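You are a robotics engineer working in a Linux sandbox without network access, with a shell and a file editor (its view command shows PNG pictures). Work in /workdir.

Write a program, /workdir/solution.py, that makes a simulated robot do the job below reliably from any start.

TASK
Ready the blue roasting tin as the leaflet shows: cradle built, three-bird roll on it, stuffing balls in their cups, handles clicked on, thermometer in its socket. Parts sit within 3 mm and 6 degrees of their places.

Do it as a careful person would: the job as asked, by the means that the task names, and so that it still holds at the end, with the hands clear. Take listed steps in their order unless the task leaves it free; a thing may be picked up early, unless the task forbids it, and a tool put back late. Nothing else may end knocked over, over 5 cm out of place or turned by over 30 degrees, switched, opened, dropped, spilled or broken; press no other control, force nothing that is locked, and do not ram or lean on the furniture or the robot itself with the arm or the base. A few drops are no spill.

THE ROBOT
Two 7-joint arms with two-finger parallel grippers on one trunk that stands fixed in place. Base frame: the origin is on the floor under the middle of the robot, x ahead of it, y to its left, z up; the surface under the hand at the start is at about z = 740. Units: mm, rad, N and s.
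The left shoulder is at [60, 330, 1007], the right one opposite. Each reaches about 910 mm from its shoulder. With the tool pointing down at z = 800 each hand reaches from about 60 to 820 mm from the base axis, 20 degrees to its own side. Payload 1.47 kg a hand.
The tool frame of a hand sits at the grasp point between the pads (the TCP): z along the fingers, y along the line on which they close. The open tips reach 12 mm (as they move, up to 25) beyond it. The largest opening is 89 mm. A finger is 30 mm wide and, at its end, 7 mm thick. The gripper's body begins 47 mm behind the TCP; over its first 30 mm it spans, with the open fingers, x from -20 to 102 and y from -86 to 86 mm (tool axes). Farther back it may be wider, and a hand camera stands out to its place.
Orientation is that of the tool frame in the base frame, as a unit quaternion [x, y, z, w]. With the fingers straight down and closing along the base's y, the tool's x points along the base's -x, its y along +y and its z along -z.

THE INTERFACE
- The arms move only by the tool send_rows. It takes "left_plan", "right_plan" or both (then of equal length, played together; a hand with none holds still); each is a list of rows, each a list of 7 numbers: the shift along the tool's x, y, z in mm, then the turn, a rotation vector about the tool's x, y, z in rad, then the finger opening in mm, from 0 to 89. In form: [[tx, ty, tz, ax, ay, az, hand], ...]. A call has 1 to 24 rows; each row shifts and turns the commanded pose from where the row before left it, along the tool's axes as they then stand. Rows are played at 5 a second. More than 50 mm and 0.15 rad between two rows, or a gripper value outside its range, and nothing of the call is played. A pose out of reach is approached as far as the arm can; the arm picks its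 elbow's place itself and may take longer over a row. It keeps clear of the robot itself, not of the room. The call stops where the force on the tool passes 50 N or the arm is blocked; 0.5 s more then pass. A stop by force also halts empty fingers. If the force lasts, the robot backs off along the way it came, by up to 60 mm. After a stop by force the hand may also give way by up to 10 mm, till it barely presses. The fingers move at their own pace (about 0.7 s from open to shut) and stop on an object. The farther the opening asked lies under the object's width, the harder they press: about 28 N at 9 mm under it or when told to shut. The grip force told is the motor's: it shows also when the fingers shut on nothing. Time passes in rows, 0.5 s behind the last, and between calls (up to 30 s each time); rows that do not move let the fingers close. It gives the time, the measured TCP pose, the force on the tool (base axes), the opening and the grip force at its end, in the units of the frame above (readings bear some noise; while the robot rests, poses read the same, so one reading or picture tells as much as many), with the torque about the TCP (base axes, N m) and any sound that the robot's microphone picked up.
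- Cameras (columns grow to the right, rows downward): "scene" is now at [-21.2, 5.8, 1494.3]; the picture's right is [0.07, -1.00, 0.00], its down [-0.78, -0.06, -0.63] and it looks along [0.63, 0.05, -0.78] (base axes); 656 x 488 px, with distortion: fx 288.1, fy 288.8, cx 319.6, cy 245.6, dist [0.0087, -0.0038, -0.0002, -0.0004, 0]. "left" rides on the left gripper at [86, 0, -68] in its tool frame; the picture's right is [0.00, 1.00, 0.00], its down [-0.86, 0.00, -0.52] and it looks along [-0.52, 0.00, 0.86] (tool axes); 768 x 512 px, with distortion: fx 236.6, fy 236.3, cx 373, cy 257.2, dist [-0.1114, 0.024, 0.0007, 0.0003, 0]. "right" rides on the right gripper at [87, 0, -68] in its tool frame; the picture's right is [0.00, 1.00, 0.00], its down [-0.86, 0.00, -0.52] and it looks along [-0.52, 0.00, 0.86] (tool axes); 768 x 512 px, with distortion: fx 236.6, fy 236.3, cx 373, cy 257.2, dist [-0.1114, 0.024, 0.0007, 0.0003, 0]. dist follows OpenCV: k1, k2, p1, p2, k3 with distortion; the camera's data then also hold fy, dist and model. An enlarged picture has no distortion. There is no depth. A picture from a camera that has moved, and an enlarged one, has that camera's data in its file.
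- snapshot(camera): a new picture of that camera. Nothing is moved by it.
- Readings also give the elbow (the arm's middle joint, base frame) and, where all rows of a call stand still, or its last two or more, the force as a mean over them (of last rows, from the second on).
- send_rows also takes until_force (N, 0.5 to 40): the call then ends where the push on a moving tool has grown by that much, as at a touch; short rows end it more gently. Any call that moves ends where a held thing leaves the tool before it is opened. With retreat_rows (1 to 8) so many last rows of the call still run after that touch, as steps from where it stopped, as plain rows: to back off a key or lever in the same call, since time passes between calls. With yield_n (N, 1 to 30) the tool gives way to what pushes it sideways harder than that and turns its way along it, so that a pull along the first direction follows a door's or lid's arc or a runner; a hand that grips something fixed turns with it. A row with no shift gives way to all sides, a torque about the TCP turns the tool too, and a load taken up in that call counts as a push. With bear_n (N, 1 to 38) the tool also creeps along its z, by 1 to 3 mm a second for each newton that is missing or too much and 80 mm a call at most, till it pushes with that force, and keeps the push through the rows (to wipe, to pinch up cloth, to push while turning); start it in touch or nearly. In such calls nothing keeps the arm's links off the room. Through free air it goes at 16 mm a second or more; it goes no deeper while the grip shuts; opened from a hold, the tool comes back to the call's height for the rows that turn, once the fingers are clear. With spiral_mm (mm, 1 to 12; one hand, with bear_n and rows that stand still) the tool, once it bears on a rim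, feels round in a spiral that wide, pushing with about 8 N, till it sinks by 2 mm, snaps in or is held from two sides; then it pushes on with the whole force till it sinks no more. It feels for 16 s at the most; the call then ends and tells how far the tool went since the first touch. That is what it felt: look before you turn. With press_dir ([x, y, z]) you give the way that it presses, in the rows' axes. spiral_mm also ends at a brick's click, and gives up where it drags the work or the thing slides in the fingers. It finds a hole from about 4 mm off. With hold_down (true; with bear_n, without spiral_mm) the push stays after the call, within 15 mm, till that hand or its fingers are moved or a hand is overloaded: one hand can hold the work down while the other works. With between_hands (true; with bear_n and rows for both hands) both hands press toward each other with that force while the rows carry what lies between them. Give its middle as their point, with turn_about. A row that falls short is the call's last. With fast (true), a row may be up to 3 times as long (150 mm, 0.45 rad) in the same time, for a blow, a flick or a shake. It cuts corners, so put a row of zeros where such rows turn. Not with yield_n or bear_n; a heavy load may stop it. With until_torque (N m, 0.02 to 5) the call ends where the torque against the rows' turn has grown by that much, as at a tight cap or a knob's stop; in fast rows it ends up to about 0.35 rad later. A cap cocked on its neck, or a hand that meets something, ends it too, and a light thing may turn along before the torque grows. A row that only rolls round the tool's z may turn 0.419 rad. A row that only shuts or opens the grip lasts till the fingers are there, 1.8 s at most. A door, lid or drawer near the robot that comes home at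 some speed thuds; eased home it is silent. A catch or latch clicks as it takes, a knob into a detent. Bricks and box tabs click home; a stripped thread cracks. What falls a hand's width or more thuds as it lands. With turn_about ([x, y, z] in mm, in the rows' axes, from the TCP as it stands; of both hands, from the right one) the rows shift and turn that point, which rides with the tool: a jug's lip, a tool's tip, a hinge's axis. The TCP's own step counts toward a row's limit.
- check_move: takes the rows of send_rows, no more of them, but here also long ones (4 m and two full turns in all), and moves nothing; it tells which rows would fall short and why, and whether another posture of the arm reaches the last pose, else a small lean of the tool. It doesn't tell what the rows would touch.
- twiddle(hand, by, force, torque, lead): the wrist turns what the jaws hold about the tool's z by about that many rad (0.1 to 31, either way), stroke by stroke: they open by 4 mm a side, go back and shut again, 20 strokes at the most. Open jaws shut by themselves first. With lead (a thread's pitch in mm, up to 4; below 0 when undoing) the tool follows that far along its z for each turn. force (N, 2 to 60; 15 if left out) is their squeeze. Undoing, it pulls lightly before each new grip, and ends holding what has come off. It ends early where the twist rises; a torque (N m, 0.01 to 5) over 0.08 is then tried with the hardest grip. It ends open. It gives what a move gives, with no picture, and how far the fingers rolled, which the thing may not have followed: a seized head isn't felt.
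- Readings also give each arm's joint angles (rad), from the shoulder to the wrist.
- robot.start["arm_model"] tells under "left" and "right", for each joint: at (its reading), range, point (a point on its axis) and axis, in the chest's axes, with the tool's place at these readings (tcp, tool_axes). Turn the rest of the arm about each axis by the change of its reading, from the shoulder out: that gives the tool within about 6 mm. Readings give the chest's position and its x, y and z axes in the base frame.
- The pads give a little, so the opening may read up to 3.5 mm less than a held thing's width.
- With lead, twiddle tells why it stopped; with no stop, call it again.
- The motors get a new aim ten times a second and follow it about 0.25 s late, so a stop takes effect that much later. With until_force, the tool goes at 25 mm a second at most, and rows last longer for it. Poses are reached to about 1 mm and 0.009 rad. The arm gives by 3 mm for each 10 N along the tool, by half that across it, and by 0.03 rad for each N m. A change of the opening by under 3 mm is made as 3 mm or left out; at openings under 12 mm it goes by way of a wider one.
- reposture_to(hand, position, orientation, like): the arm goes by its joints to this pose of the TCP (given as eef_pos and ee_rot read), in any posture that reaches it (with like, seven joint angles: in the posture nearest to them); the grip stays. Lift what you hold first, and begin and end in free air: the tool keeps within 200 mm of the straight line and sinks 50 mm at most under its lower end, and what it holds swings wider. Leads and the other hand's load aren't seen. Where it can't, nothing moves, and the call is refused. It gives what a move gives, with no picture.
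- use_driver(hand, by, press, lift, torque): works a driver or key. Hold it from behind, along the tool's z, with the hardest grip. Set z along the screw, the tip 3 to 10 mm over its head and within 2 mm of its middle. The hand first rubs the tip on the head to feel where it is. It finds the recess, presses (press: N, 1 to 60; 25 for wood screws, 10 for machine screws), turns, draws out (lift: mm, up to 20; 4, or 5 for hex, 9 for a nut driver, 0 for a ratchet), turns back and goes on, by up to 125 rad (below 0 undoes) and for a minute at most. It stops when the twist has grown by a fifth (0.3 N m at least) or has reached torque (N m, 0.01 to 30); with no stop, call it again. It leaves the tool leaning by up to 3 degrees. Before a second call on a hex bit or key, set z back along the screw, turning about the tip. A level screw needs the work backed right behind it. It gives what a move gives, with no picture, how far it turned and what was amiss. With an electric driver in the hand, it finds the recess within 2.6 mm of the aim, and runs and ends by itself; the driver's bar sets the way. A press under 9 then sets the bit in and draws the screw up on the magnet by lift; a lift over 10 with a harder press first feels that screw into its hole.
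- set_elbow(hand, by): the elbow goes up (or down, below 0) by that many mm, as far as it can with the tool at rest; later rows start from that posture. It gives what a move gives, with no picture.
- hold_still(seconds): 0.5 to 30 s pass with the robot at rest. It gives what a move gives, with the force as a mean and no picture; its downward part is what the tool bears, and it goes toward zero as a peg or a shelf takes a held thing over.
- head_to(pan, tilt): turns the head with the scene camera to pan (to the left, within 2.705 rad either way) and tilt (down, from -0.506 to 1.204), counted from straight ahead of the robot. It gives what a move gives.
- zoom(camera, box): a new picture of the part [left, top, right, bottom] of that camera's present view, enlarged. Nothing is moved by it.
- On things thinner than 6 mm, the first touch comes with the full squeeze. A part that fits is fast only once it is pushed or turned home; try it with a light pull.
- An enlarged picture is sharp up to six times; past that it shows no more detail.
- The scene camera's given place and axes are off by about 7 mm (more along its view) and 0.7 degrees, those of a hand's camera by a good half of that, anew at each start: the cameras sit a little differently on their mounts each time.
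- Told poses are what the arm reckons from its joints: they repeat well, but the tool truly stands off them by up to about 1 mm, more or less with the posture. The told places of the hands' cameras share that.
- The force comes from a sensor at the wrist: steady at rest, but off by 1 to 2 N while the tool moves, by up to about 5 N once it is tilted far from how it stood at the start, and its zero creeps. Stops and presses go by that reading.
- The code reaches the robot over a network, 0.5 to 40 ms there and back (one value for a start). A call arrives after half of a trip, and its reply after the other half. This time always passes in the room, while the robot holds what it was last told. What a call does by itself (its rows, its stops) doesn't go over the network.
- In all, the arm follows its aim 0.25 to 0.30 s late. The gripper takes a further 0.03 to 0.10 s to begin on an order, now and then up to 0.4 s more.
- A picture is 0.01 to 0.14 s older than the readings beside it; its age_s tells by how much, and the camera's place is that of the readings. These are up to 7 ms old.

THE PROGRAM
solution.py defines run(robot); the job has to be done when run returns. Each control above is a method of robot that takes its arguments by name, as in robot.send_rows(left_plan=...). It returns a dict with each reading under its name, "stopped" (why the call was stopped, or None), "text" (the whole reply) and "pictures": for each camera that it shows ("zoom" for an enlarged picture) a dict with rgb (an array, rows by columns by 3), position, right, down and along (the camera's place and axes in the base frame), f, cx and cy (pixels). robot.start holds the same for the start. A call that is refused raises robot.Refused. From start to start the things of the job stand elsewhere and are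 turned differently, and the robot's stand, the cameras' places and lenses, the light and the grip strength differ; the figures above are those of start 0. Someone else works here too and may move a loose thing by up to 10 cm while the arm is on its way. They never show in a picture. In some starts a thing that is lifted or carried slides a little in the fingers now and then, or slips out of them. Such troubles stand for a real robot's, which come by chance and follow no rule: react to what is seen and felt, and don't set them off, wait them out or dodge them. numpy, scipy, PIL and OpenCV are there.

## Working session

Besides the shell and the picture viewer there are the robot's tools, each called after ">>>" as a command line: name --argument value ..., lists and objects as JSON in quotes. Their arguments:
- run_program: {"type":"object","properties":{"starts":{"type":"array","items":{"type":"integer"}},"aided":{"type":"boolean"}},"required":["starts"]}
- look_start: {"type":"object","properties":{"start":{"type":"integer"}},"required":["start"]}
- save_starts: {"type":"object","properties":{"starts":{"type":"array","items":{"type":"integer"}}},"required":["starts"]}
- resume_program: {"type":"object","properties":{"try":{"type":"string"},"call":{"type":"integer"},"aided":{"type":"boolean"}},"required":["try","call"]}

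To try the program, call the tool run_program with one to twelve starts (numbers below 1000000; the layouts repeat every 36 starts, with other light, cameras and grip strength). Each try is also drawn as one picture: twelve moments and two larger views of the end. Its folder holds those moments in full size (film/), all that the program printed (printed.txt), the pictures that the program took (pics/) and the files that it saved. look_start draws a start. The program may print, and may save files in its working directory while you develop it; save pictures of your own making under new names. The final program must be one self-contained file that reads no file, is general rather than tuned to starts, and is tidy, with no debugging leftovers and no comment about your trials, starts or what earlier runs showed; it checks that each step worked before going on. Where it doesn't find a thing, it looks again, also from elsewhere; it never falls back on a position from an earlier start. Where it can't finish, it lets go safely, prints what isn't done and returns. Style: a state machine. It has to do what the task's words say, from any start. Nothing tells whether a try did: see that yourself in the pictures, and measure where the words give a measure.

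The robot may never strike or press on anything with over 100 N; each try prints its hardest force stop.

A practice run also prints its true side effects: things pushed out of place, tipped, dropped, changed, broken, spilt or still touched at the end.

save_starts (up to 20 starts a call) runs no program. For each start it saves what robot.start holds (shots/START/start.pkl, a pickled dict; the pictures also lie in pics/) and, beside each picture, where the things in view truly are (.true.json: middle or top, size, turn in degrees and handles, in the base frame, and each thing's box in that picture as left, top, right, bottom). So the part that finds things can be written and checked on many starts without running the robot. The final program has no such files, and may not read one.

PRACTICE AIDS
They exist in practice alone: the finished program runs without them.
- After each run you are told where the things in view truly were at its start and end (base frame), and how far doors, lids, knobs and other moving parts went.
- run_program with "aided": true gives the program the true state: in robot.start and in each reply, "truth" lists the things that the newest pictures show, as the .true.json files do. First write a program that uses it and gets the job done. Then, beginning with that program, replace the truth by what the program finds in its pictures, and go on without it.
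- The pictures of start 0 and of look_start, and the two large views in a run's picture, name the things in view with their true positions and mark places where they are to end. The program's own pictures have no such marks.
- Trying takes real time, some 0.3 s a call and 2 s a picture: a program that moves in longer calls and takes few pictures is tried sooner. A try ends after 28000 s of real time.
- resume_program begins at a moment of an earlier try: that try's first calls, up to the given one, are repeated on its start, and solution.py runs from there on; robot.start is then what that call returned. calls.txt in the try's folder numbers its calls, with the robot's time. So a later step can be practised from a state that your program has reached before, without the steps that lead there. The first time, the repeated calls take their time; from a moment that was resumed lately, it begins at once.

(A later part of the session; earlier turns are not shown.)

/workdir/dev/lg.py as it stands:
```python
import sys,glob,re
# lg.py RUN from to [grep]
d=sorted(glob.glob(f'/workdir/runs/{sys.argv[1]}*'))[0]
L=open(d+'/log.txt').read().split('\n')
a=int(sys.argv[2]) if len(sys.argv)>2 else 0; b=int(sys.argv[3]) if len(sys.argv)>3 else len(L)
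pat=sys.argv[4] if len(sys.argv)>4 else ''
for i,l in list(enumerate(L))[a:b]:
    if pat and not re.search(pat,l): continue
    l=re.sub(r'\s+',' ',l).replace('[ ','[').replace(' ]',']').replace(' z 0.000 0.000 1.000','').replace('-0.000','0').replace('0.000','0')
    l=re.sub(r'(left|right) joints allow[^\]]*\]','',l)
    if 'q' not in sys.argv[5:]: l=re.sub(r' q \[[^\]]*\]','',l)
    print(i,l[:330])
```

>>> run_program --starts '[0]'

```text
start 0: the program ran to its end; ended at 334 s after 225 calls; force stops 0; side effects: none; picture: runs/011_start0/film.png
truly, at the start (base frame, mm): blue roasting tin middle [665.0, 60.0, 758.0], turned -90.0 degrees; cradle frame middle [574.0, 318.0, 791.0], turned -95.0 degrees; cradle frame middle [570.0, 270.0, 791.0], turned -95.0 degrees; cradle rod middle [710.0, 375.0, 759.0], turned -95.0 degrees; cradle rod middle [742.0, 372.0, 759.0], turned -95.0 degrees; cradle rod middle [774.0, 370.0, 759.0], turned -95.0 degrees; cradle rod middle [805.0, 367.0, 759.0], turned -95.0 degrees; cradle rod middle [837.0, 365.0, 759.0], turned -95.0 degrees; three-bird roll middle [734.0, -254.0, 772.0], turned -90.0 degrees; stuffing ball middle [621.0, -170.0, 759.0], turned 67.0 degrees; stuffing ball middle [471.0, -71.0, 755.0], turned -67.0 degrees; stuffing ball middle [434.0, -275.0, 755.0], turned 153.0 degrees; stuffing ball middle [603.0, -287.0, 759.0], turned -13.0 degrees; stuffing ball middle [508.0, -317.0, 755.0], turned 102.0 degrees; stuffing ball middle [846.0, -225.0, 755.0], turned -126.0 degrees; stuffing ball middle [453.0, -191.0, 755.0], turned -87.0 degrees
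truly, at the end (base frame, mm): blue roasting tin middle [665.0, 60.0, 758.0], turned -90.0 degrees; cradle frame middle [664.0, 156.0, 787.0], turned -90.0 degrees; cradle frame middle [665.0, -34.0, 787.0], turned -90.0 degrees; cradle rod middle [686.0, 61.0, 780.0], turned -90.0 degrees; cradle rod middle [665.0, 61.0, 770.0], turned -89.0 degrees; cradle rod middle [643.0, 61.0, 780.0], turned -90.0 degrees; cradle rod middle [707.0, 61.0, 786.0], turned -90.0 degrees; cradle rod middle [624.0, 61.0, 786.0], turned -90.0 degrees; three-bird roll middle [736.0, -253.0, 772.0], turned -90.0 degrees; stuffing ball middle [621.0, -170.0, 759.0], turned 67.0 degrees; stuffing ball middle [471.0, -71.0, 755.0], turned -67.0 degrees; stuffing ball middle [434.0, -275.0, 755.0], turned 153.0 degrees; stuffing ball middle [603.0, -287.0, 759.0], turned -13.0 degrees; stuffing ball middle [508.0, -317.0, 755.0], turned 102.0 degrees; stuffing ball middle [846.0, -225.0, 755.0], turned -126.0 degrees; stuffing ball middle [453.0, -191.0, 755.0], turned -87.0 degrees
slid rod [-0.  -0.  -2.3 -0.  -0.1  0. ]
setback in GRASP the fingers missed the roll
```

```bash
cd /workdir && ls && wc -l src/*.py && ls dev && python3 dev/lg.py 011 0 2000 | tail -40
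```

```text
build.py
dev
m1.png
m2.png
mont.py
pics
runs
shots
solution.py
src
start0
   80 src/10_geom.py
   46 src/15_dev.py
  128 src/20_shape.py
  108 src/25_parts.py
  133 src/27_kinds.py
  195 src/30_picture.py
  182 src/35_find.py
  146 src/40_arm.py
  167 src/50_hand.py
  142 src/60_world.py
  232 src/70_plan.py
  352 src/80_job.py
 1911 total
cat.py
ed.py
fit_frame.py
fit_rest.py
fit_tin.py
fit_tin2.py
fit_tin3.py
fits.py
lg.py
mkworld.py
mount13L.npy
mount13R.npy
mount2L.npy
parfit.py
plantest.py
sheet.py
u.py
v.py
world0.pkl
world1.pkl
world10.pkl
world3.pkl
world4.pkl
world5.pkl
world6.pkl
world7.pkl
world8.pkl
world9.pkl
x_base.py
x_survey.py
614  zoom 78 [116, 34, 615, 366]
615  fit tin (664.5 59.7 740.9 yaw -89.8 z 0.001 0.002 1.000) moved [0.13 -0.02 0.93 -0.06 -0.14 -0.01] proof 0.72
616  fit rod (623.5 59.5 788.6 yaw -89.6 z 0.001 -0.030 1.000) moved [0.24 0.75 1.65 0. 1.84 0.15] proof 0.71
617 placed rod [0.24 0.75 1.65 0. 1.84 0.15]
618 == CHOOSE
619 checkpoint 29 call 212
620 move right roll (735.2 -254.5 786.0 yaw 89.6 z 0 0 -1.000) -> (663.4 59.9 818.6 yaw 90.2 z 0.086 -0.002 -0.996) True
621 == AIM
622 play 18 {}
623  l t 313.8 [230.3 359.3 1201.7] e [0.3 0.7 -1.7 -0.23 -0.34 -0.] F [-0.4 0.5 0.6] M [-0.07 -0.07 -0.02] gap 16.0 0.0 
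624 play 17 {}
625  r t 317.8 [690.8 -253.7 855.7] e [0.56 0.64 0.31 0.16 -0. -0.27] F [0.6 -0.2 -0.2] M [0.02 0.09 0.] gap 69.9 0.0 
626  zoom 79 [248, 71, 732, 393]
627 play 6 {}
628  r t 319.6 [736.2 -253.9 856.] e [0.64 1.04 0.01 0.16 -0. -0.27] F [0.7 -0.3 -0.2] M [0.03 0.11 0.] gap 69.9 0.0 
629  zoom 80 [130, 77, 604, 392]
630  fit roll (735.1 -254.0 774.1 yaw 90.1 z 0 0.021 1.000) moved [0.49 0.07 1.78 0. 1.18 0.48] proof 0.64
631 == GRASP
632 play 6 {}
633  r t 321.7 [735.9 -253. 819.6] e [0.1 0.81 0.17 -0.08 0.13 0.29] F [0.8 -0.3 0.1] M [0.05 0.12 0.] gap 69.9 0.1 
634 play 7 {'until_force': 5}
635  r t 323.7 [736.3 -253.6 787.9] e [0.15 1.21 -0.12 -0.08 0.13 0.29] F [0.8 0.1 0.4] M [-0.02 0.12 0.] gap 69.9 0.1 
636 play 1 {}
637  r t 324.6 [736.1 -253. 788.6] e [0.74 1.02 -0.84 -0. -0.12 -0.03] F [0. -0.2 1.3] M [-0.02 0.12 0.01] gap 53.1 2.7 
638 play 1 {}
639  r t 325.9 [735.9 -253.9 787.4] e [-0.39 0.47 0.66 -0.17 -0.12 -0.03] F [1. -0.6 0.2] M [-0.01 0.04 0.] gap 56.7 0.9 
640 play 1 {}
641  r t 326.8 [735.9 -253.8 788.2] e [-0.3 0.47 -0.14 -0.17 -0.12 -0.03] F [0.5 -0.1 1.4] M [-0.01 0.11 -0.01] gap 50.0 3.3 
642 play 1 {}
643  r t 327.8 [735.6 -253.6 787.7] e [-0.09 0.17 0.36 -0.17 -0.12 -0.03] F [0.7 0.2 0.3] M [-0.03 0.1 -0.01] gap 70.8 0.1 
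644 play 7 {}
645  r t 329.7 [734.9 -252.8 857.2] e [-0.47 -0.19 0.58 -0.17 -0.12 -0.03] F [0.7 0. 0.] M [0. 0.1 0.] gap 70.8 0.0 
646 SETBACK the fingers missed the roll
647 == RECOVER
648 checkpoint 30 call 224
649 == FINISH
650 checkpoint 31 call 224
651 play 18 {}
652  r t 333.9 [260. -450.1 1168.5] e [0. 0.1 1.5 0.11 -0.11 -0.23] F [0.6 -0.4 0.4] M [0.06 0.08 0.] gap 70.8 0.0 
653 
```

```bash
cd /workdir && cat src/80_job.py
```

```text
# ---------------------------------------------------------------- the job

class State(Enum):
    START = auto()
    CALIBRATE = auto()
    SURVEY = auto()
    CHOOSE = auto()
    AIM = auto()
    DRAG = auto()
    GRASP = auto()
    LIFT = auto()
    CARRY = auto()
    SEAT = auto()
    RELEASE = auto()
    CHECK = auto()
    RECOVER = auto()
    FINISH = auto()
    DONE = auto()


def round_about(thing, margin):
    """Points that frame a thing in a picture."""
    skin = thing.kind.shape.skin
    return carry(thing.pose, list(itertools.product(*zip(skin.min(0) - margin, skin.max(0) + margin))))


def squared_up(R):
    """The turn R (tool frame) of a flat-sided part, once the pads have pressed its faces flat against them."""
    normal = R[:, np.abs(R[1]).argmax()]
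    return Rotation.from_rotvec(np.cross(normal * np.sign(normal[1]), Y)).as_matrix() @ R


class Job:
    """The state machine. Each state is a method that returns the next state; a Setback leads to RECOVER."""

    def __init__(self, robot):
        self.robot = robot
        self.hands = [Hand(robot, "left"), Hand(robot, "right")]
        self.scene = Camera(robot, "scene")
        self.world = World(tuple(self.hands))
        self.move = self.held = self.seen = self.trouble = None
        self.setbacks = 0

    def run(self, state=State.START):
        while state is not State.DONE:
            log("==", state.name); checkpoint(self, state)  #dev
            try:
                state = getattr(self, state.name.lower())()
            except Setback as setback:
                log("SETBACK", setback); print("setback in", state.name, setback)  #dev
                self.trouble, state = setback, State.RECOVER

    # ------------------------------------------------------------ moving and looking

    @property
    def hand(self):
        return self.hands[0]

    def use(self, hand):
        """Makes this the working hand, with the other one out of the way."""
        if hand is not self.hand:
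            self.park(self.hand)
            self.hands.reverse()

    def park(self, hand):
        if not hand.parked:
            self.travel(hand.rest)
            hand.parked = True

    def travel(self, goal):
        hand = self.hand
        load = carry(self.held.pose, self.held.kind.shape.skin[::2]) if self.held else None
        legs = plan_path(hand, goal, self.world.clutter(), load)
        if legs is None:
            raise Setback("there is no clear way for the arm")
        hand.parked = False
        if not hand.follow(legs, 160 if self.held else 220):
            raise Setback("the arm was stopped on its way")
        hand.raise_elbow()

    def overview(self):
        self.park(self.hand)
        pose, pictures = camera_pose(self.scene.lens), []
        for xs, ys in itertools.product(((150, 530), (530, 930)), ((-520, -140), (-140, 240), (240, 640))):
            pictures.append(self.scene.picture(pose, list(itertools.product(xs, ys, (TABLE, TABLE + 40)))))
        return Overview(from_above(pictures, (120, -560), (1000, 700)))

    def sight_tin(self, pictures, slide=5.0):
        """Brings the tin's pose up to date. False if the pictures don't show it."""
        tin = self.world.tin
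        self.world.move_tin(flat(*tin.pose[:2, 3], TABLE, yaw_of(tin.pose)))
        T = self.world.fit(pictures, tin, [slide, slide, 2.5, 0.4, 0.4, slide / 3], self.held)
        if T is not None:
            self.world.move_tin(T)
        return T is not None

    # ------------------------------------------------------------ states: getting to know the table

    def start(self):
        for hand in self.hands:
            hand.parked = hand.parked or hand.swing_to(hand.rest)
        view = self.overview()
        self.world.find_room(view)
        self.world.find_tin(view)
        return State.CALIBRATE

    def calibrate(self):
        """Corrects the mounts of all cameras by their views of the tin."""
        world, tin = self.world, self.world.tin
        for hand in world.hands:
            self.use(hand)
            pictures, poses = [], []
            for distance, twist_by, lean in ((280, 0, 0), (240, 75, 0), (240, -75, 0), (230, 0, 30)):
                T = viewpoint(hand, world.clutter(), tin.pose[:3, 3], distance, twist_by, lean)
                if T is None:
                    continue
                self.travel(T)
                pictures.append(hand.picture(round_about(tin, 20)))
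                slide = 16 if poses else 32
                T = world.fit(pictures[-1:], tin, [slide, slide, 16, 0.7, 0.7, 3])
                if T is None:
                    raise Setback("the tin isn't where it was")
                poses.append(T)
            hand.camera.mount, T = calibrate(pictures, poses, tin.pose, [20, 20, 2, 0.3, 0.3, 3])
            log("mount", hand.name, untwist(hand.camera.mount), pv(T), [support([p], TIN.shape, T) for p in pictures])  #dev
            world.move_tin(T)
        self.park(self.hand)
        picture = self.scene.picture(camera_pose(self.scene.lens), round_about(tin, 40))
        T = world.fit([picture], tin, [30, 30, 0, 0, 0, 3])
        if T is None:
            raise Setback("the tin isn't where it was")
        self.scene.mount, _ = calibrate([picture], [T], tin.pose, [0.3, 0.3, 0.3, 0.05, 0.05, 0.1])
        log("mount scene", untwist(self.scene.mount))  #dev
        return State.SURVEY

    def survey(self):
        world, view = self.world, self.overview()
        world.find_room(view)
        world.lumps = world.find_parts(view)
        return State.CHOOSE

    def choose(self):
        world, place = self.world, self.world.due()
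        if not place:
            return State.FINISH
        things = [thing for thing in world.loose if thing.kind is place.kind]
        if not things:
            raise Setback(f"no {place.kind.name} is in sight")
        self.move = plan_step(world, self.hands, things, place)
        if not self.move:
            raise Setback(f"no {place.kind.name} can be brought to its place")
        log("move", self.move.hand.name, place.kind.name, pv(self.move.pick), "->", pv(self.move.put), self.move.place is not None)  #dev
        return State.AIM

    # ------------------------------------------------------------ states: taking a part

    def close_look(self, thing, hover):
        """Two pictures of a thing: from beside hover, then from hover."""
        hand, clutter, pictures = self.hand, self.world.clutter(), []
        step = np.array(thing.kind.sidestep, float)
        aside = [raised(hover, up) @ shift(*step * share) for up in (0, 20) for share in (1, -1, 0.6, -0.6)]
        aside = [T for T in aside if strain(hand.side, T) < 9 and clutter.round(hand.side, T, hand.opening) > 12]
        for T in aside[:1] + [hover]:
            self.travel(T)
            pictures.append(hand.picture(round_about(thing, 22)))
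        return pictures

    def aim(self):
        world, move, thing = self.world, self.move, self.move.thing
        self.use(move.hand)
        self.hand.opening = move.grip.width + thing.kind.margin if move.grip else HOOK_OPENING
        pictures = self.close_look(thing, backed(move.pick))
        T = world.fit(pictures, thing, level_span(thing.pose, 10, 5, 3, 1))
        if T is None:
            world.loose.remove(thing)
            raise Setback(f"the {thing.kind.name} isn't where it was")
        thing.pose = T
        self.move = plan_step(world, [self.hand], [thing], world.due())
        if not self.move:
            return State.CHOOSE
        return State.GRASP if self.move.grip else State.DRAG

    def approach(self):
        """Brings the open fingers to the move's pick pose."""
        hand, move = self.hand, self.move
        opening = move.grip.width + move.thing.kind.margin if move.grip else HOOK_OPENING
        hand.opening = opening
        if max(apart(hand.aim, backed(move.pick))) > 8:
            self.travel(backed(move.pick))
        hand.go(backed(move.pick, 32))
        if hand.feel(move.pick, 25, 5):
            hand.go(backed(move.pick))
            raise Setback("the fingers met something on their way down")

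    def drag(self):
        hand, move = self.hand, self.move
        self.approach()
        hand.feel(move.put, 25, 8)
        move.thing.pose = hand.pose @ inverse(move.pick) @ move.thing.pose
        hand.go(backed(hand.aim))
        return State.CHOOSE

    def grasp(self):
        hand, move, kind = self.hand, self.move, self.move.thing.kind
        self.approach()
        hand.grip(move.grip.width, kind.pinch)
        if not self.gripping():
            hand.open_to(move.grip.width + kind.margin)
            hand.go(backed(move.pick))
            raise Setback(f"the fingers missed the {kind.name}")
        self.held = held = Thing(kind, inverse(hand.pose) @ move.pick @ inverse(move.grip.pose))
        log("held", untwist(self.held.pose @ move.grip.pose))  #dev
        held.pose[1, 3] = inverse(move.grip.pose)[1, 3]
        if kind in (FRAME, HANDLE):
            held.pose[:3, :3] = squared_up(held.pose[:3, :3])
        self.world.loose.remove(move.thing)
        self.seen = self.fit_held(self.picture_held(), held.pose, (2.5, 1.5, 2.5), (0.7, 1.5, 0.7))
        return State.LIFT

    def gripping(self):
        return -4.5 < self.hand.gap - self.move.grip.width < 3 and self.hand.squeeze > 1.5

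    def picture_held(self):
        return self.hand.picture(round_about(Thing(self.held.kind, self.hand.pose @ self.held.pose), 10))

    def fit_held(self, picture, pose, slides, turns):
        """The held part's pose in the tool frame as the picture has it, within slides and turns (tool axes) of pose."""
        axes = np.abs(pose[:3, :3].T).round(1)
        T = self.world.fit([picture], Thing(self.held.kind, picture.tool @ pose), np.r_[axes @ slides, axes @ turns])
        if T is not None: log("  in hand", untwist(inverse(picture.tool) @ T @ self.move.grip.pose))  #dev
        return pose if T is None else inverse(picture.tool) @ T

    def has_slid(self):
        """Whether the held part has moved in the fingers since it was last seen; if so, its pose is corrected."""
        held = self.held
        if not self.gripping():
            raise Setback(f"the {held.kind.name} has slipped out of the fingers")
        picture = self.picture_held()
        near = self.fit_held(picture, self.seen, (5, 0, 5), (0, 5, 0))
        if held.kind is BALL:
            now = near if apart(near, self.seen)[0] > 1.0 else self.seen
        else:
            far = self.fit_held(picture, self.seen, (15, 0, 15), (0, 25, 0))
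            proofs = [support([picture], held.kind.shape, picture.tool @ pose) for pose in (self.seen, near, far)]
            log("  slid?", np.round(proofs, 2))  #dev
            now = (self.seen, near, far)[np.argmax(proofs - np.array([0, 0.08, 0.13]))]
        if now is self.seen:
            return False
        log("SLID", untwist(now @ inverse(self.seen))); print("slid", held.kind.name, untwist(now @ inverse(self.seen)).round(1))  #dev
        held.pose, self.seen = now @ inverse(self.seen) @ held.pose, now
        return True

    def lift(self):
        hand = self.hand
        if not hand.go(raised(hand.aim, 50), 60):
            raise Setback("the part was lost as it was lifted")
        self.has_slid()
        return State.CARRY

    # ------------------------------------------------------------ states: putting it in its place

    def carry(self):
        world, hand, move, held = self.world, self.hand, self.move, self.held
        move.place = world.due()
        goal = None if move.grip.rough else plan_put(world, hand, held, move.grip.width, seats(world, move.place))
        if goal is None:
            planned = move.put @ inverse(move.grip.pose)
            spots = [planned] if move.shifts else rest_spots(world, Thing(held.kind, planned))
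            move.place = None
            goal = plan_put(world, hand, held, move.grip.width, [T @ twin for T in spots for twin in held.kind.twins])
        if goal is None:
            raise Setback(f"there is nowhere to put the {held.kind.name}")
        self.travel(raised(goal @ inverse(held.pose), 50))
        if move.place:
            on_tin = inverse(world.tin.pose) @ goal
            if not self.sight_tin([hand.picture(round_about(world.tin, 10))]):
                raise Setback("the tin isn't where it was")
            goal = world.tin.pose @ on_tin
        if self.has_slid():
            return State.CARRY
        move.put = goal @ inverse(held.pose)
        return State.SEAT

    def seat(self):
        hand, move, kind = self.hand, self.move, self.held.kind
        entry = move.place.entry if move.place else 3
        if move.place and kind is FRAME:
            self.tip_in()
        else:
            hand.settle(raised(move.put, entry + 4))
            log("seat error", untwist(inverse(move.put) @ raised(hand.pose, -entry - 4)))  #dev
        bottom = raised(hand.aim, move.put[2, 3] - hand.aim[2, 3] - 1.5)
        hand.feel(bottom, *{BALL: (3, 2), ROLL: (3, 3)}.get(kind, (6, 6)))
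        log("seat height", hand.pose[2, 3] - move.put[2, 3])  #dev
        if move.place and kind is HANDLE:
            hand.feel(raised(bottom, -12), 4, 28)
            log("seat height", hand.pose[2, 3] - move.put[2, 3])  #dev
        return State.RELEASE

    def tip_in(self):
        """Enters a frame in its slot: one corner first, along to the slot's end, and then the other corner."""
        hand, held = self.hand, self.held
        frame = self.move.put @ held.pose
        end = -np.sign(frame[:3, 1] @ (frame[:3, 3] - shoulder(hand.side)))

        def tool(inset, height, tilt):
            corner = shift(0, end * 57.8)
            return frame @ corner @ shift(0, -end * inset, height) @ turn(X, -end * tilt) @ inverse(held.pose @ corner)

        hand.settle(tool(2.5, 23, 3.5), 0.6)
        correction = hand.aim @ inverse(tool(2.5, 23, 3.5))
        if hand.feel(correction @ tool(2.5, 14.5, 3.5), 6, 6):
            raise Setback("the frame doesn't enter its slot")
        hand.feel(correction @ tool(-1.5, 14.5, 3.5), 3, 2.5)
        correction = shift(*(hand.aim[:3, 3] - tool(0, 14.5, 3.5)[:3, 3]))
        hand.feel(correction @ tool(0, 14.5, 0), 6, 6)
        log("tipped in", correction[:3, 3], hand.pose[2, 3] - self.move.put[2, 3])  #dev

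    def release(self):
        hand, move = self.hand, self.move
        move.thing.pose = hand.pose @ self.held.pose
        hand.open_to(move.grip.width + self.held.kind.slack)
        self.held = None
        hand.go(backed(hand.aim, 25), 40)
        hand.go(backed(hand.aim, 45))
        return State.CHECK

    def check(self):
        world, move, thing = self.world, self.move, self.move.thing
        if not move.place:
            world.loose.append(thing)
            return State.CHOOSE
        move.place.part = thing
        thing.pose = world.tin.pose @ move.place.pose
        pictures = [self.hand.picture(round_about(world.tin, 10)), self.hand.picture(round_about(thing, 10))]
        self.sight_tin(pictures[:1])
        T = world.fit(pictures[1:], thing, [4, 4, 4, 3, 3, 3] if thing.kind is not BALL else [5, 5, 0.3, 0, 0, 0])
        log("placed", thing.kind.name, None if T is None else untwist(inverse(thing.pose) @ T))  #dev
        return State.CHOOSE

    def recover(self):
        self.setbacks += 1
        return State.FINISH

    def finish(self):
        if not self.held:
            self.park(self.hand)
        return State.DONE


def run(robot):
    Job(robot).run()
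```

```bash
cd /workdir && cat src/10_geom.py src/15_dev.py src/20_shape.py src/25_parts.py
```

```text
import copy
import functools
import itertools
from dataclasses import dataclass
from enum import Enum, auto

import cv2
import numpy as np
from scipy.optimize import least_squares
from scipy.spatial import cKDTree
from scipy.spatial.transform import Rotation

# ---------------------------------------------------------------- rigid poses (4 x 4, mm)

X, Y, Z = np.eye(3)


def unit(v):
    v = np.asarray(v, float)
    return v / np.maximum(np.linalg.norm(v, axis=-1, keepdims=True), 1e-9)


def shift(x=0.0, y=0.0, z=0.0):
    T = np.eye(4)
    T[:3, 3] = x, y, z
    return T


def turn(axis, degrees):
    return twist([0, 0, 0, *(unit(axis) * degrees)])


def twist(v):
    """The pose with shift v[:3] and rotation vector v[3:] (degrees)."""
    T = shift(*v[:3])
    T[:3, :3] = cv2.Rodrigues(np.radians(np.asarray(v[3:], float)))[0]
    return T


def untwist(T):
    return np.r_[T[:3, 3], Rotation.from_matrix(T[:3, :3]).as_rotvec(degrees=True)]


def inverse(T):
    out = np.eye(4)
    out[:3, :3] = T[:3, :3].T
    out[:3, 3] = -T[:3, :3].T @ T[:3, 3]
    return out


def carry(T, points):
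    return np.asarray(points, float) @ T[:3, :3].T + T[:3, 3]


def flat(x, y, z, yaw):
    return shift(x, y, z) @ turn(Z, yaw)


def yaw_of(T):
    return np.degrees(np.arctan2(T[1, 0], T[0, 0]))


def wrap(degrees, period=360.0):
    return (degrees + period / 2) % period - period / 2


def apart(A, B):
    """Distance (mm) and angle (degrees) between two poses."""
    v = untwist(inverse(A) @ B)
    return np.linalg.norm(v[:3]), np.linalg.norm(v[3:])


def axes_pose(origin, x, z):
    z = unit(z)
    x = unit(x - z * (z @ x))
    T = shift(*origin)
    T[:3, :3] = np.c_[x, np.cross(z, x), z]
    return T


import pickle, time, json  #dev
_LOG = []; _FITS = []; _CALLS = [0, 0, 0]  #dev
def log(*a):  #dev
    if not _LOG: _LOG.append(open("log.txt", "w") if "OFFLINE" not in globals() else None); np.set_printoptions(precision=2, suppress=True, linewidth=200)  #dev
    print(*[round(float(v), 2) if isinstance(v, (float, np.floating)) else v for v in a], file=_LOG[0], flush=True)  #dev
def log_reply(h, r):  #dev
    _CALLS[0] += hasattr(h, 'aim')  #dev
    extra = [l for l in r["text"].split("\n") if not l.startswith(("left_", "right_", "t:", "chest", "head pan", "left joints al", "right joints al", "stopped in"))]  #dev
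    e = untwist(inverse(h.aim) @ h.pose) if hasattr(h, "aim") else 0  #dev
    log("   ", h.name[0], "t", r["t"], h.pose[:3, 3], "e", e, "F", h.force, "M", h.torque, "gap", h.gap, h.squeeze, "q", "[" + " ".join("%.3f" % a for a in h.joints) + "]", (r["stopped"] or "")[:90], " | ".join(extra)[:300])  #dev
def pv(T):  #dev
    return "(%.1f %.1f %.1f yaw %.1f z %.3f %.3f %.3f)" % (*T[:3, 3], yaw_of(T), *T[:3, 2])  #dev
STOP = [99]  #dev
def _plain(o, memo, robot):  #dev
    if id(o) in memo: return ("ref", memo[id(o)])  #dev
    if o is robot: return ("robot",)  #dev
    if isinstance(o, Kind): return ("kind", o.name if o.name != "rack" else [k for k, r in RACKS.items() if r.kind is o][0].name + " rack")  #dev
    if isinstance(o, (Clutter, Picture, Exception)): return ("v", None)  #dev
    if isinstance(o, np.ndarray) and o.dtype == np.uint8: return ("rgb", o.shape)  #dev
    if isinstance(o, (list, tuple)): return (type(o).__name__, [_plain(x, memo, robot) for x in o])  #dev
    if isinstance(o, dict): return ("dict", [(_plain(k, memo, robot), _plain(x, memo, robot)) for k, x in o.items()])  #dev
    if type(o).__name__ in globals() and hasattr(o, "__dict__") and not isinstance(o, Enum):  #dev
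        memo[id(o)] = n = len(memo); return ("obj", type(o).__name__, n, {k: _plain(x, memo, robot) for k, x in o.__dict__.items() if k != "cached"})  #dev
    return ("v", o) if not isinstance(o, Enum) else ("state", o.name)  #dev
def _revive(p, memo, robot):  #dev
    t = p[0]  #dev
    if t == "ref": return memo[p[1]]  #dev
    if t == "robot": return robot  #dev
    if t == "state": return State[p[1]]  #dev
    if t == "kind": return {**{k.name: k for k in globals().values() if isinstance(k, Kind)}, **{k.name + " rack": r.kind for k, r in RACKS.items()}}[p[1]]  #dev
    if t == "rgb": return np.zeros(p[1], np.uint8)  #dev
    if t in ("list", "tuple"): return {"list": list, "tuple": tuple}[t](_revive(x, memo, robot) for x in p[1])  #dev
    if t == "dict": return {_revive(k, memo, robot): _revive(x, memo, robot) for k, x in p[1]}  #dev
    if t == "obj":  #dev
        memo[p[2]] = o = object.__new__(globals()[p[1]])  #dev
        if p[1] == "World": o.cached = (None, None)  #dev
        for k, x in p[3].items(): setattr(o, k, _revive(x, memo, robot))  #dev
        return o  #dev
    return p[1]  #dev
_STATES = []  #dev
def checkpoint(job, state):  #dev
    if "OFFLINE" in globals(): return  #dev
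    if state.name in ("CHOOSE", "SEAT", "RECOVER", "CARRY", "FINISH", "RELEASE", "INSPECT", "DONE"):  #dev
        log("checkpoint", len(_STATES), "call", _CALLS[0] + _CALLS[2]); _STATES.append((state.name, _CALLS[0] + _CALLS[2], _plain(job, {}, job.robot)))  #dev
        pickle.dump(_STATES[-1], open("state%03d.pkl" % (len(_STATES) - 1), "wb")); pickle.dump(_FITS, open("fits.pkl", "wb"))  #dev
        if state.name == "CHOOSE" and len(job.world.placed) >= STOP[0]: Job.choose = lambda s: State.FINISH  #dev
# ---------------------------------------------------------------- shapes

class Shape:
    """A part in its own frame: points on its edges, the convex solids that can hide them, and points on its skin."""

    PLANES = 14

    def __init__(self, spacing=3.0, mesh=5.0):
        self.spacing, self.mesh = spacing, mesh
        self.skin = np.zeros((0, 3))
        self.points = np.zeros((0, 3))
        self.tangents = np.zeros((0, 3))
        self.rounds = np.zeros((0, 7))
        self.solids = np.zeros((0, self.PLANES, 4))

    def _steps(self, length):
        n = max(1, int(round(length / self.spacing + 0.013)))
        return (np.arange(n)[:, None] + 0.5) / n

    def line(self, corners, T=np.eye(4), closed=False):
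        corners = carry(T, corners)
        ends = np.roll(corners, -1, axis=0)
        for a, b in list(zip(corners, ends))[:None if closed else -1]:
            points = a + self._steps(np.linalg.norm(b - a)) * (b - a)
            self.points = np.r_[self.points, points]
            self.tangents = np.r_[self.tangents, np.tile(unit(b - a), (len(points), 1))]
        return self

    def circle(self, radius, z, T=np.eye(4), first=0.0, sweep=360.0):
        a = np.radians(first + sweep * self._steps(max(np.radians(sweep) * radius, sweep / 36 * self.spacing)))
        self.points = np.r_[self.points, carry(T, np.c_[radius * np.cos(a), radius * np.sin(a), a * 0 + z])]
        self.tangents = np.r_[self.tangents, np.c_[-np.sin(a), np.cos(a), a * 0] @ T[:3, :3].T]
        return self

    def prism(self, outline, z0, z1, T=np.eye(4)):
        """A solid over a convex, anticlockwise outline."""
        outline = np.asarray(outline, float)
        self._cover(outline, z0, z1, T)
        side = unit(np.roll(outline, -1, axis=0) - outline)
        normals = np.r_[np.c_[side[:, 1], -side[:, 0], side[:, 0] * 0], [Z, -Z]]
        offsets = np.r_[(normals[:-2, :2] * outline).sum(1), z1, -z0]
        normals = normals @ T[:3, :3].T
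        planes = np.c_[normals, offsets + normals @ T[:3, 3]]
        self.solids = np.r_[self.solids, planes[np.arange(self.PLANES) % len(planes)][None]]
        return self

    def _cover(self, outline, z0, z1, T):
        def spread(a, b):
            return np.linspace(a, b, int(np.linalg.norm(np.subtract(b, a)) / self.mesh) + 2)

        rim = np.concatenate([spread(a, b)[:-1] for a, b in zip(outline, np.roll(outline, -1, axis=0))])
        grid = np.stack(np.meshgrid(*map(spread, outline.min(0), outline.max(0))), -1)[1:-1, 1:-1].reshape(-1, 2)
        inner = grid[[cv2.pointPolygonTest(outline.astype(np.float32), tuple(p), False) > 0 for p in grid]]
        layers = [(rim, z) for z in spread(z0, z1)] + [(inner, z0), (inner, z1)]
        self.skin = np.concatenate([self.skin] + [carry(T, np.c_[xy, np.full(len(xy), z)]) for xy, z in layers])

    def box(self, low, high, T=np.eye(4), edges=False):
        (x0, y0, z0), (x1, y1, z1) = np.minimum(low, high), np.maximum(low, high)
        outline = [(x0, y0), (x1, y0), (x1, y1), (x0, y1)]
        if edges:
            self.extrusion(outline, z0, z1, T)
        return self.prism(outline, z0, z1, T)

    def extrusion(self, outline, z0, z1, T=np.eye(4)):
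        for z in (z0, z1):
            self.line([(x, y, z) for x, y in outline], T, closed=True)
        for x, y in outline:
            self.line([(x, y, z0), (x, y, z1)], T)
        return self

    def cylinder(self, radius, z0, z1, T=np.eye(4), rims=(0, 1)):
        for k in rims:
            self.circle(radius, (z0, z1)[k], T)
        middles = carry(T, np.array([0, 0, z0]) + self._steps(z1 - z0) * [0, 0, z1 - z0])
        self.rounds = np.r_[self.rounds, np.c_[middles, np.tile([*T[:3, 2], radius], (len(middles), 1))]]
        a = np.radians(np.arange(12) * 30)
        return self.prism(np.c_[np.cos(a), np.sin(a)] * radius, z0, z1, T)

    def solids_at(self, T):
        normals = self.solids[..., :3] @ T[:3, :3].T
        return np.concatenate([normals, (self.solids[..., 3] + normals @ T[:3, 3])[..., None]], -1)

    def add(self, other, T=np.eye(4)):
        self.skin = np.r_[self.skin, carry(T, other.skin)]
        self.points = np.r_[self.points, carry(T, other.points)]
        self.tangents = np.r_[self.tangents, other.tangents @ T[:3, :3].T]
        r = other.rounds
        self.rounds = np.r_[self.rounds, np.c_[carry(T, r[:, :3]), r[:, 3:6] @ T[:3, :3].T, r[:, 6]]]
        self.solids = np.r_[self.solids, other.solids_at(T)]
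        return self

    def edges(self, eye):
        """Edge points and tangents, with the outlines of the round parts as seen from eye."""
        middles, axes, radii = self.rounds[:, :3], self.rounds[:, 3:6], self.rounds[:, 6:]
        sight = eye - middles
        sight -= axes * (sight * axes).sum(1, keepdims=True)
        sine = np.minimum(radii / np.maximum(np.linalg.norm(sight, axis=1, keepdims=True), 1e-6), 1)
        near = middles + radii * sine * unit(sight)
        side = radii * np.sqrt(1 - sine ** 2) * np.cross(axes, unit(sight))
        return np.r_[self.points, near + side, near - side], np.r_[self.tangents, axes, axes]


class Sphere(Shape):
    def __init__(self, radius):
        super().__init__()
        self.radius = radius
        for z in (0.3, 0.65, 0.95):
            self.cylinder(radius * np.sqrt(1.05 - z * z), -z * radius, z * radius, rims=())
        self.skin = unit(self.skin) * radius

    def edges(self, eye):
        sine = self.radius / np.linalg.norm(eye)
        rim = Shape(2.0).circle(self.radius * np.sqrt(1 - sine ** 2), self.radius * sine,
                                axes_pose((0, 0, 0), np.cross(eye, (0.1, 1, 0)), eye))
        return rim.points, rim.tangents


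def hidden(points, eye, solids, margin=-0.2):
    """Which points lie behind (or in) one of the solids, grown by margin."""
    out = np.zeros(len(points), bool)
    for planes in solids:
        room = planes[:, 3] + margin - points @ planes[:, :3].T
        rate = (eye - points) @ planes[:, :3].T
        t = room / np.where(np.abs(rate) < 1e-9, 1e-9, rate)
        out |= np.where(rate < -1e-9, t, 0).max(1).clip(0) < np.where(rate >= -1e-9, t, 1).min(1).clip(None, 1)
    return out


# ---------------------------------------------------------------- the kit, measured in mm

TABLE = 740.0
ALONG_X = axes_pose((0, 0, 0), Y, X)
HALF_TURNS = [np.eye(4), turn(Z, 180)]
CUPS = [(x, y) for x in (-99, -33, 33, 99) for y in (-85.7, 85.7)]
NOTCHES = [(0, 25.4), (21, 35.9), (-21, 35.9), (41.8, 42.0), (-41.8, 42.0)]
SLOT_X, SOCKET_X, TIN_FLOOR = 95.0, 129.3, 4.0


def tin_shape():
    """Origin on the table under the middle, x toward the thermometer's socket."""
    s = Shape(3.0)
    for k in (1, -1):
        s.line([(-130, k * 110, 28.85), (130, k * 110, 28.85)]).line([(k * 150, -90, 28.85), (k * 150, 90, 28.85)])
        s.box((-147, k * 107, 0), (147, k * 110, 28.6)).box((k * 147, -107, 0), (k * 150, 107, 28.6))
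    for x, y in CUPS:
        s.circle(17.55, 9, shift(x, y)).circle(14.6, 9, shift(x, y))
    s.skin = np.r_[s.skin, s.points]
    for x, k in itertools.product((SLOT_X, -SLOT_X), (1, -1)):
        at = shift(x) @ np.diag([1.0, k, 1.0, 1.0])
        s.line([(-3.35, 58.25, 22.8), (3.35, 58.25, 22.8)], at)
        for j in (1, -1):
            s.box((x + j * 3.35, k * 29.85, 3), (x + j * 7.75, k * 62.5, 19.8))
            s.box((x + j * 5.4, k * 29.85, 3), (x + j * 7.75, k * 62.5, 22.8))
            s.line([(j * 5.4, 58.25, 22.8), (j * 5.4, 29.85, 22.8), (j * 7.75, 29.85, 22.8), (j * 7.75, 62.5, 22.8),
                    (0, 62.5, 22.8)], at)
            s.line([(j * 3.35, 58.25, 19.8), (j * 3.35, 29.85, 19.8)], at)
    s.cylinder(9.6, 3, 34.2, shift(SOCKET_X), rims=())
    return s.circle(8.5, 36, shift(SOCKET_X)).circle(4.3, 34.2, shift(SOCKET_X))


def frame_shape():
    """Origin in the middle of the lower edge, x across the plate."""
    s = Shape(2.0)
    half = [(57.8, 0), (57.8, 75.2), (47.85, 75.2), (46.05, 38.7), (37.5, 38.7), (37.5, 44.1), (34.75, 48.3),
            (28.15, 48.3), (25.4, 44.1), (25.4, 32.6), (16.6, 32.6), (16.6, 38.05), (13.85, 42.25), (7.2, 42.25),
            (4.45, 38.05), (4.45, 22.1)]
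    s.extrusion(half + [(-y, z) for y, z in half[::-1]], -3, 3, ALONG_X).box((-3, -57.8, 0), (3, 57.8, 22.1))
    for k in (1, -1):
        for y0, y1, z in ((4.45, 57.8, 32.6), (25.4, 57.8, 38.7), (4.45, 16.6, 38.05), (25.4, 37.5, 44.1),
                          (7.2, 13.85, 42.25), (28.15, 34.75, 48.3), (47.85, 57.8, 75.2)):
            s.box((-3, k * y0, 22), (3, k * y1, z))
        s.cylinder(3, 75.2, 86, shift(0, k * 53), rims=(1,)).circle(2, 87, shift(0, k * 53))
    return s


def rod_shape():
    s = Shape(3.0).cylinder(3.25, -101, 101, ALONG_X, rims=())
    s.spacing = 1.0
    return s.cylinder(5.9, 101.6, 107.4, ALONG_X).cylinder(5.9, -107.4, -101.6, ALONG_X)


def handle_shape():
    s = Shape(3.0).box((-66, -9, -7.5), (66, 9, 7.5), edges=True)
    s.spacing = 1.0
    for x, z in itertools.product((53, -53), (7.5, -7.5)):
        s.circle(3.3, z, shift(x))
    return s


def thermometer_shape():
    """Origin in the middle of the head, the stem along -z."""
    return Shape(2.0).cylinder(19.5, -6.5, 6.5).cylinder(4, -63, -6.5, rims=(0,))


def stand_shape():
    return Shape(2.0).cylinder(28, 0, 5).cylinder(11, 5, 33).circle(4.4, 32)


def roll_shape():
    s = Shape(3.0).cylinder(28.4, -66, 66, ALONG_X, rims=()).cylinder(25.5, -73, 73, ALONG_X, rims=())
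    s.rounds = s.rounds[s.rounds[:, 6] > 28]
    for x in (-55, -27.5, 0, 27.5, 55):
        s.circle(28.3, x, ALONG_X)
    return s.cylinder(22.3, -77.5, -73, ALONG_X, rims=(0,)).cylinder(22.3, 73, 77.5, ALONG_X, rims=(1,))


def tray_shape():
    s = Shape(4.0)
    for k in (1, -1):
        s.line([(-100, k * 119, 11), (100, k * 119, 11)]).line([(k * 119, -100, 11), (k * 119, 100, 11)])
    s.skin = np.r_[s.points, s.points * [0.96, 0.96, 0.8]]
    return s


def rack_shape(half, rail, height):
    """A plate with two rails along y."""
    s = Shape(4.0).box((-half[0], -half[1], 0), (*half, 7.5), edges=True)
    for k in (1, -1):
        s.box((k * rail[0], -half[1], 7), (k * rail[1], half[1], height))
    return s


def leaflet_shape():
    """Origin in the middle of the lower edge; the board leans back toward +x."""
    board = Shape(5.0, 12.0).box((0, -210, 0), (1, 210, 305), turn(Y, 17.5), edges=True)
    return board.line([(0, -200, 9), (0, 200, 9)], turn(Y, 17.5))


def room_shape():
    """Origin on the table's near left corner; its skin is the side wall with the window sill, and the back wall."""
    s = Shape(6.0).line([(0, -900, 0), (0, 0, 0), (807, 0, 0), (807, -200, 0)])
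    s.skin = (Shape(mesh=16.0).prism([(-400, 0), (807, 0), (807, 0.1)], 0, 640).box((-400, -68, 225), (807, 0, 255))
              .prism([(807, 0), (807, -1000), (807.1, 0)], 0, 400)).skin
    return s
```

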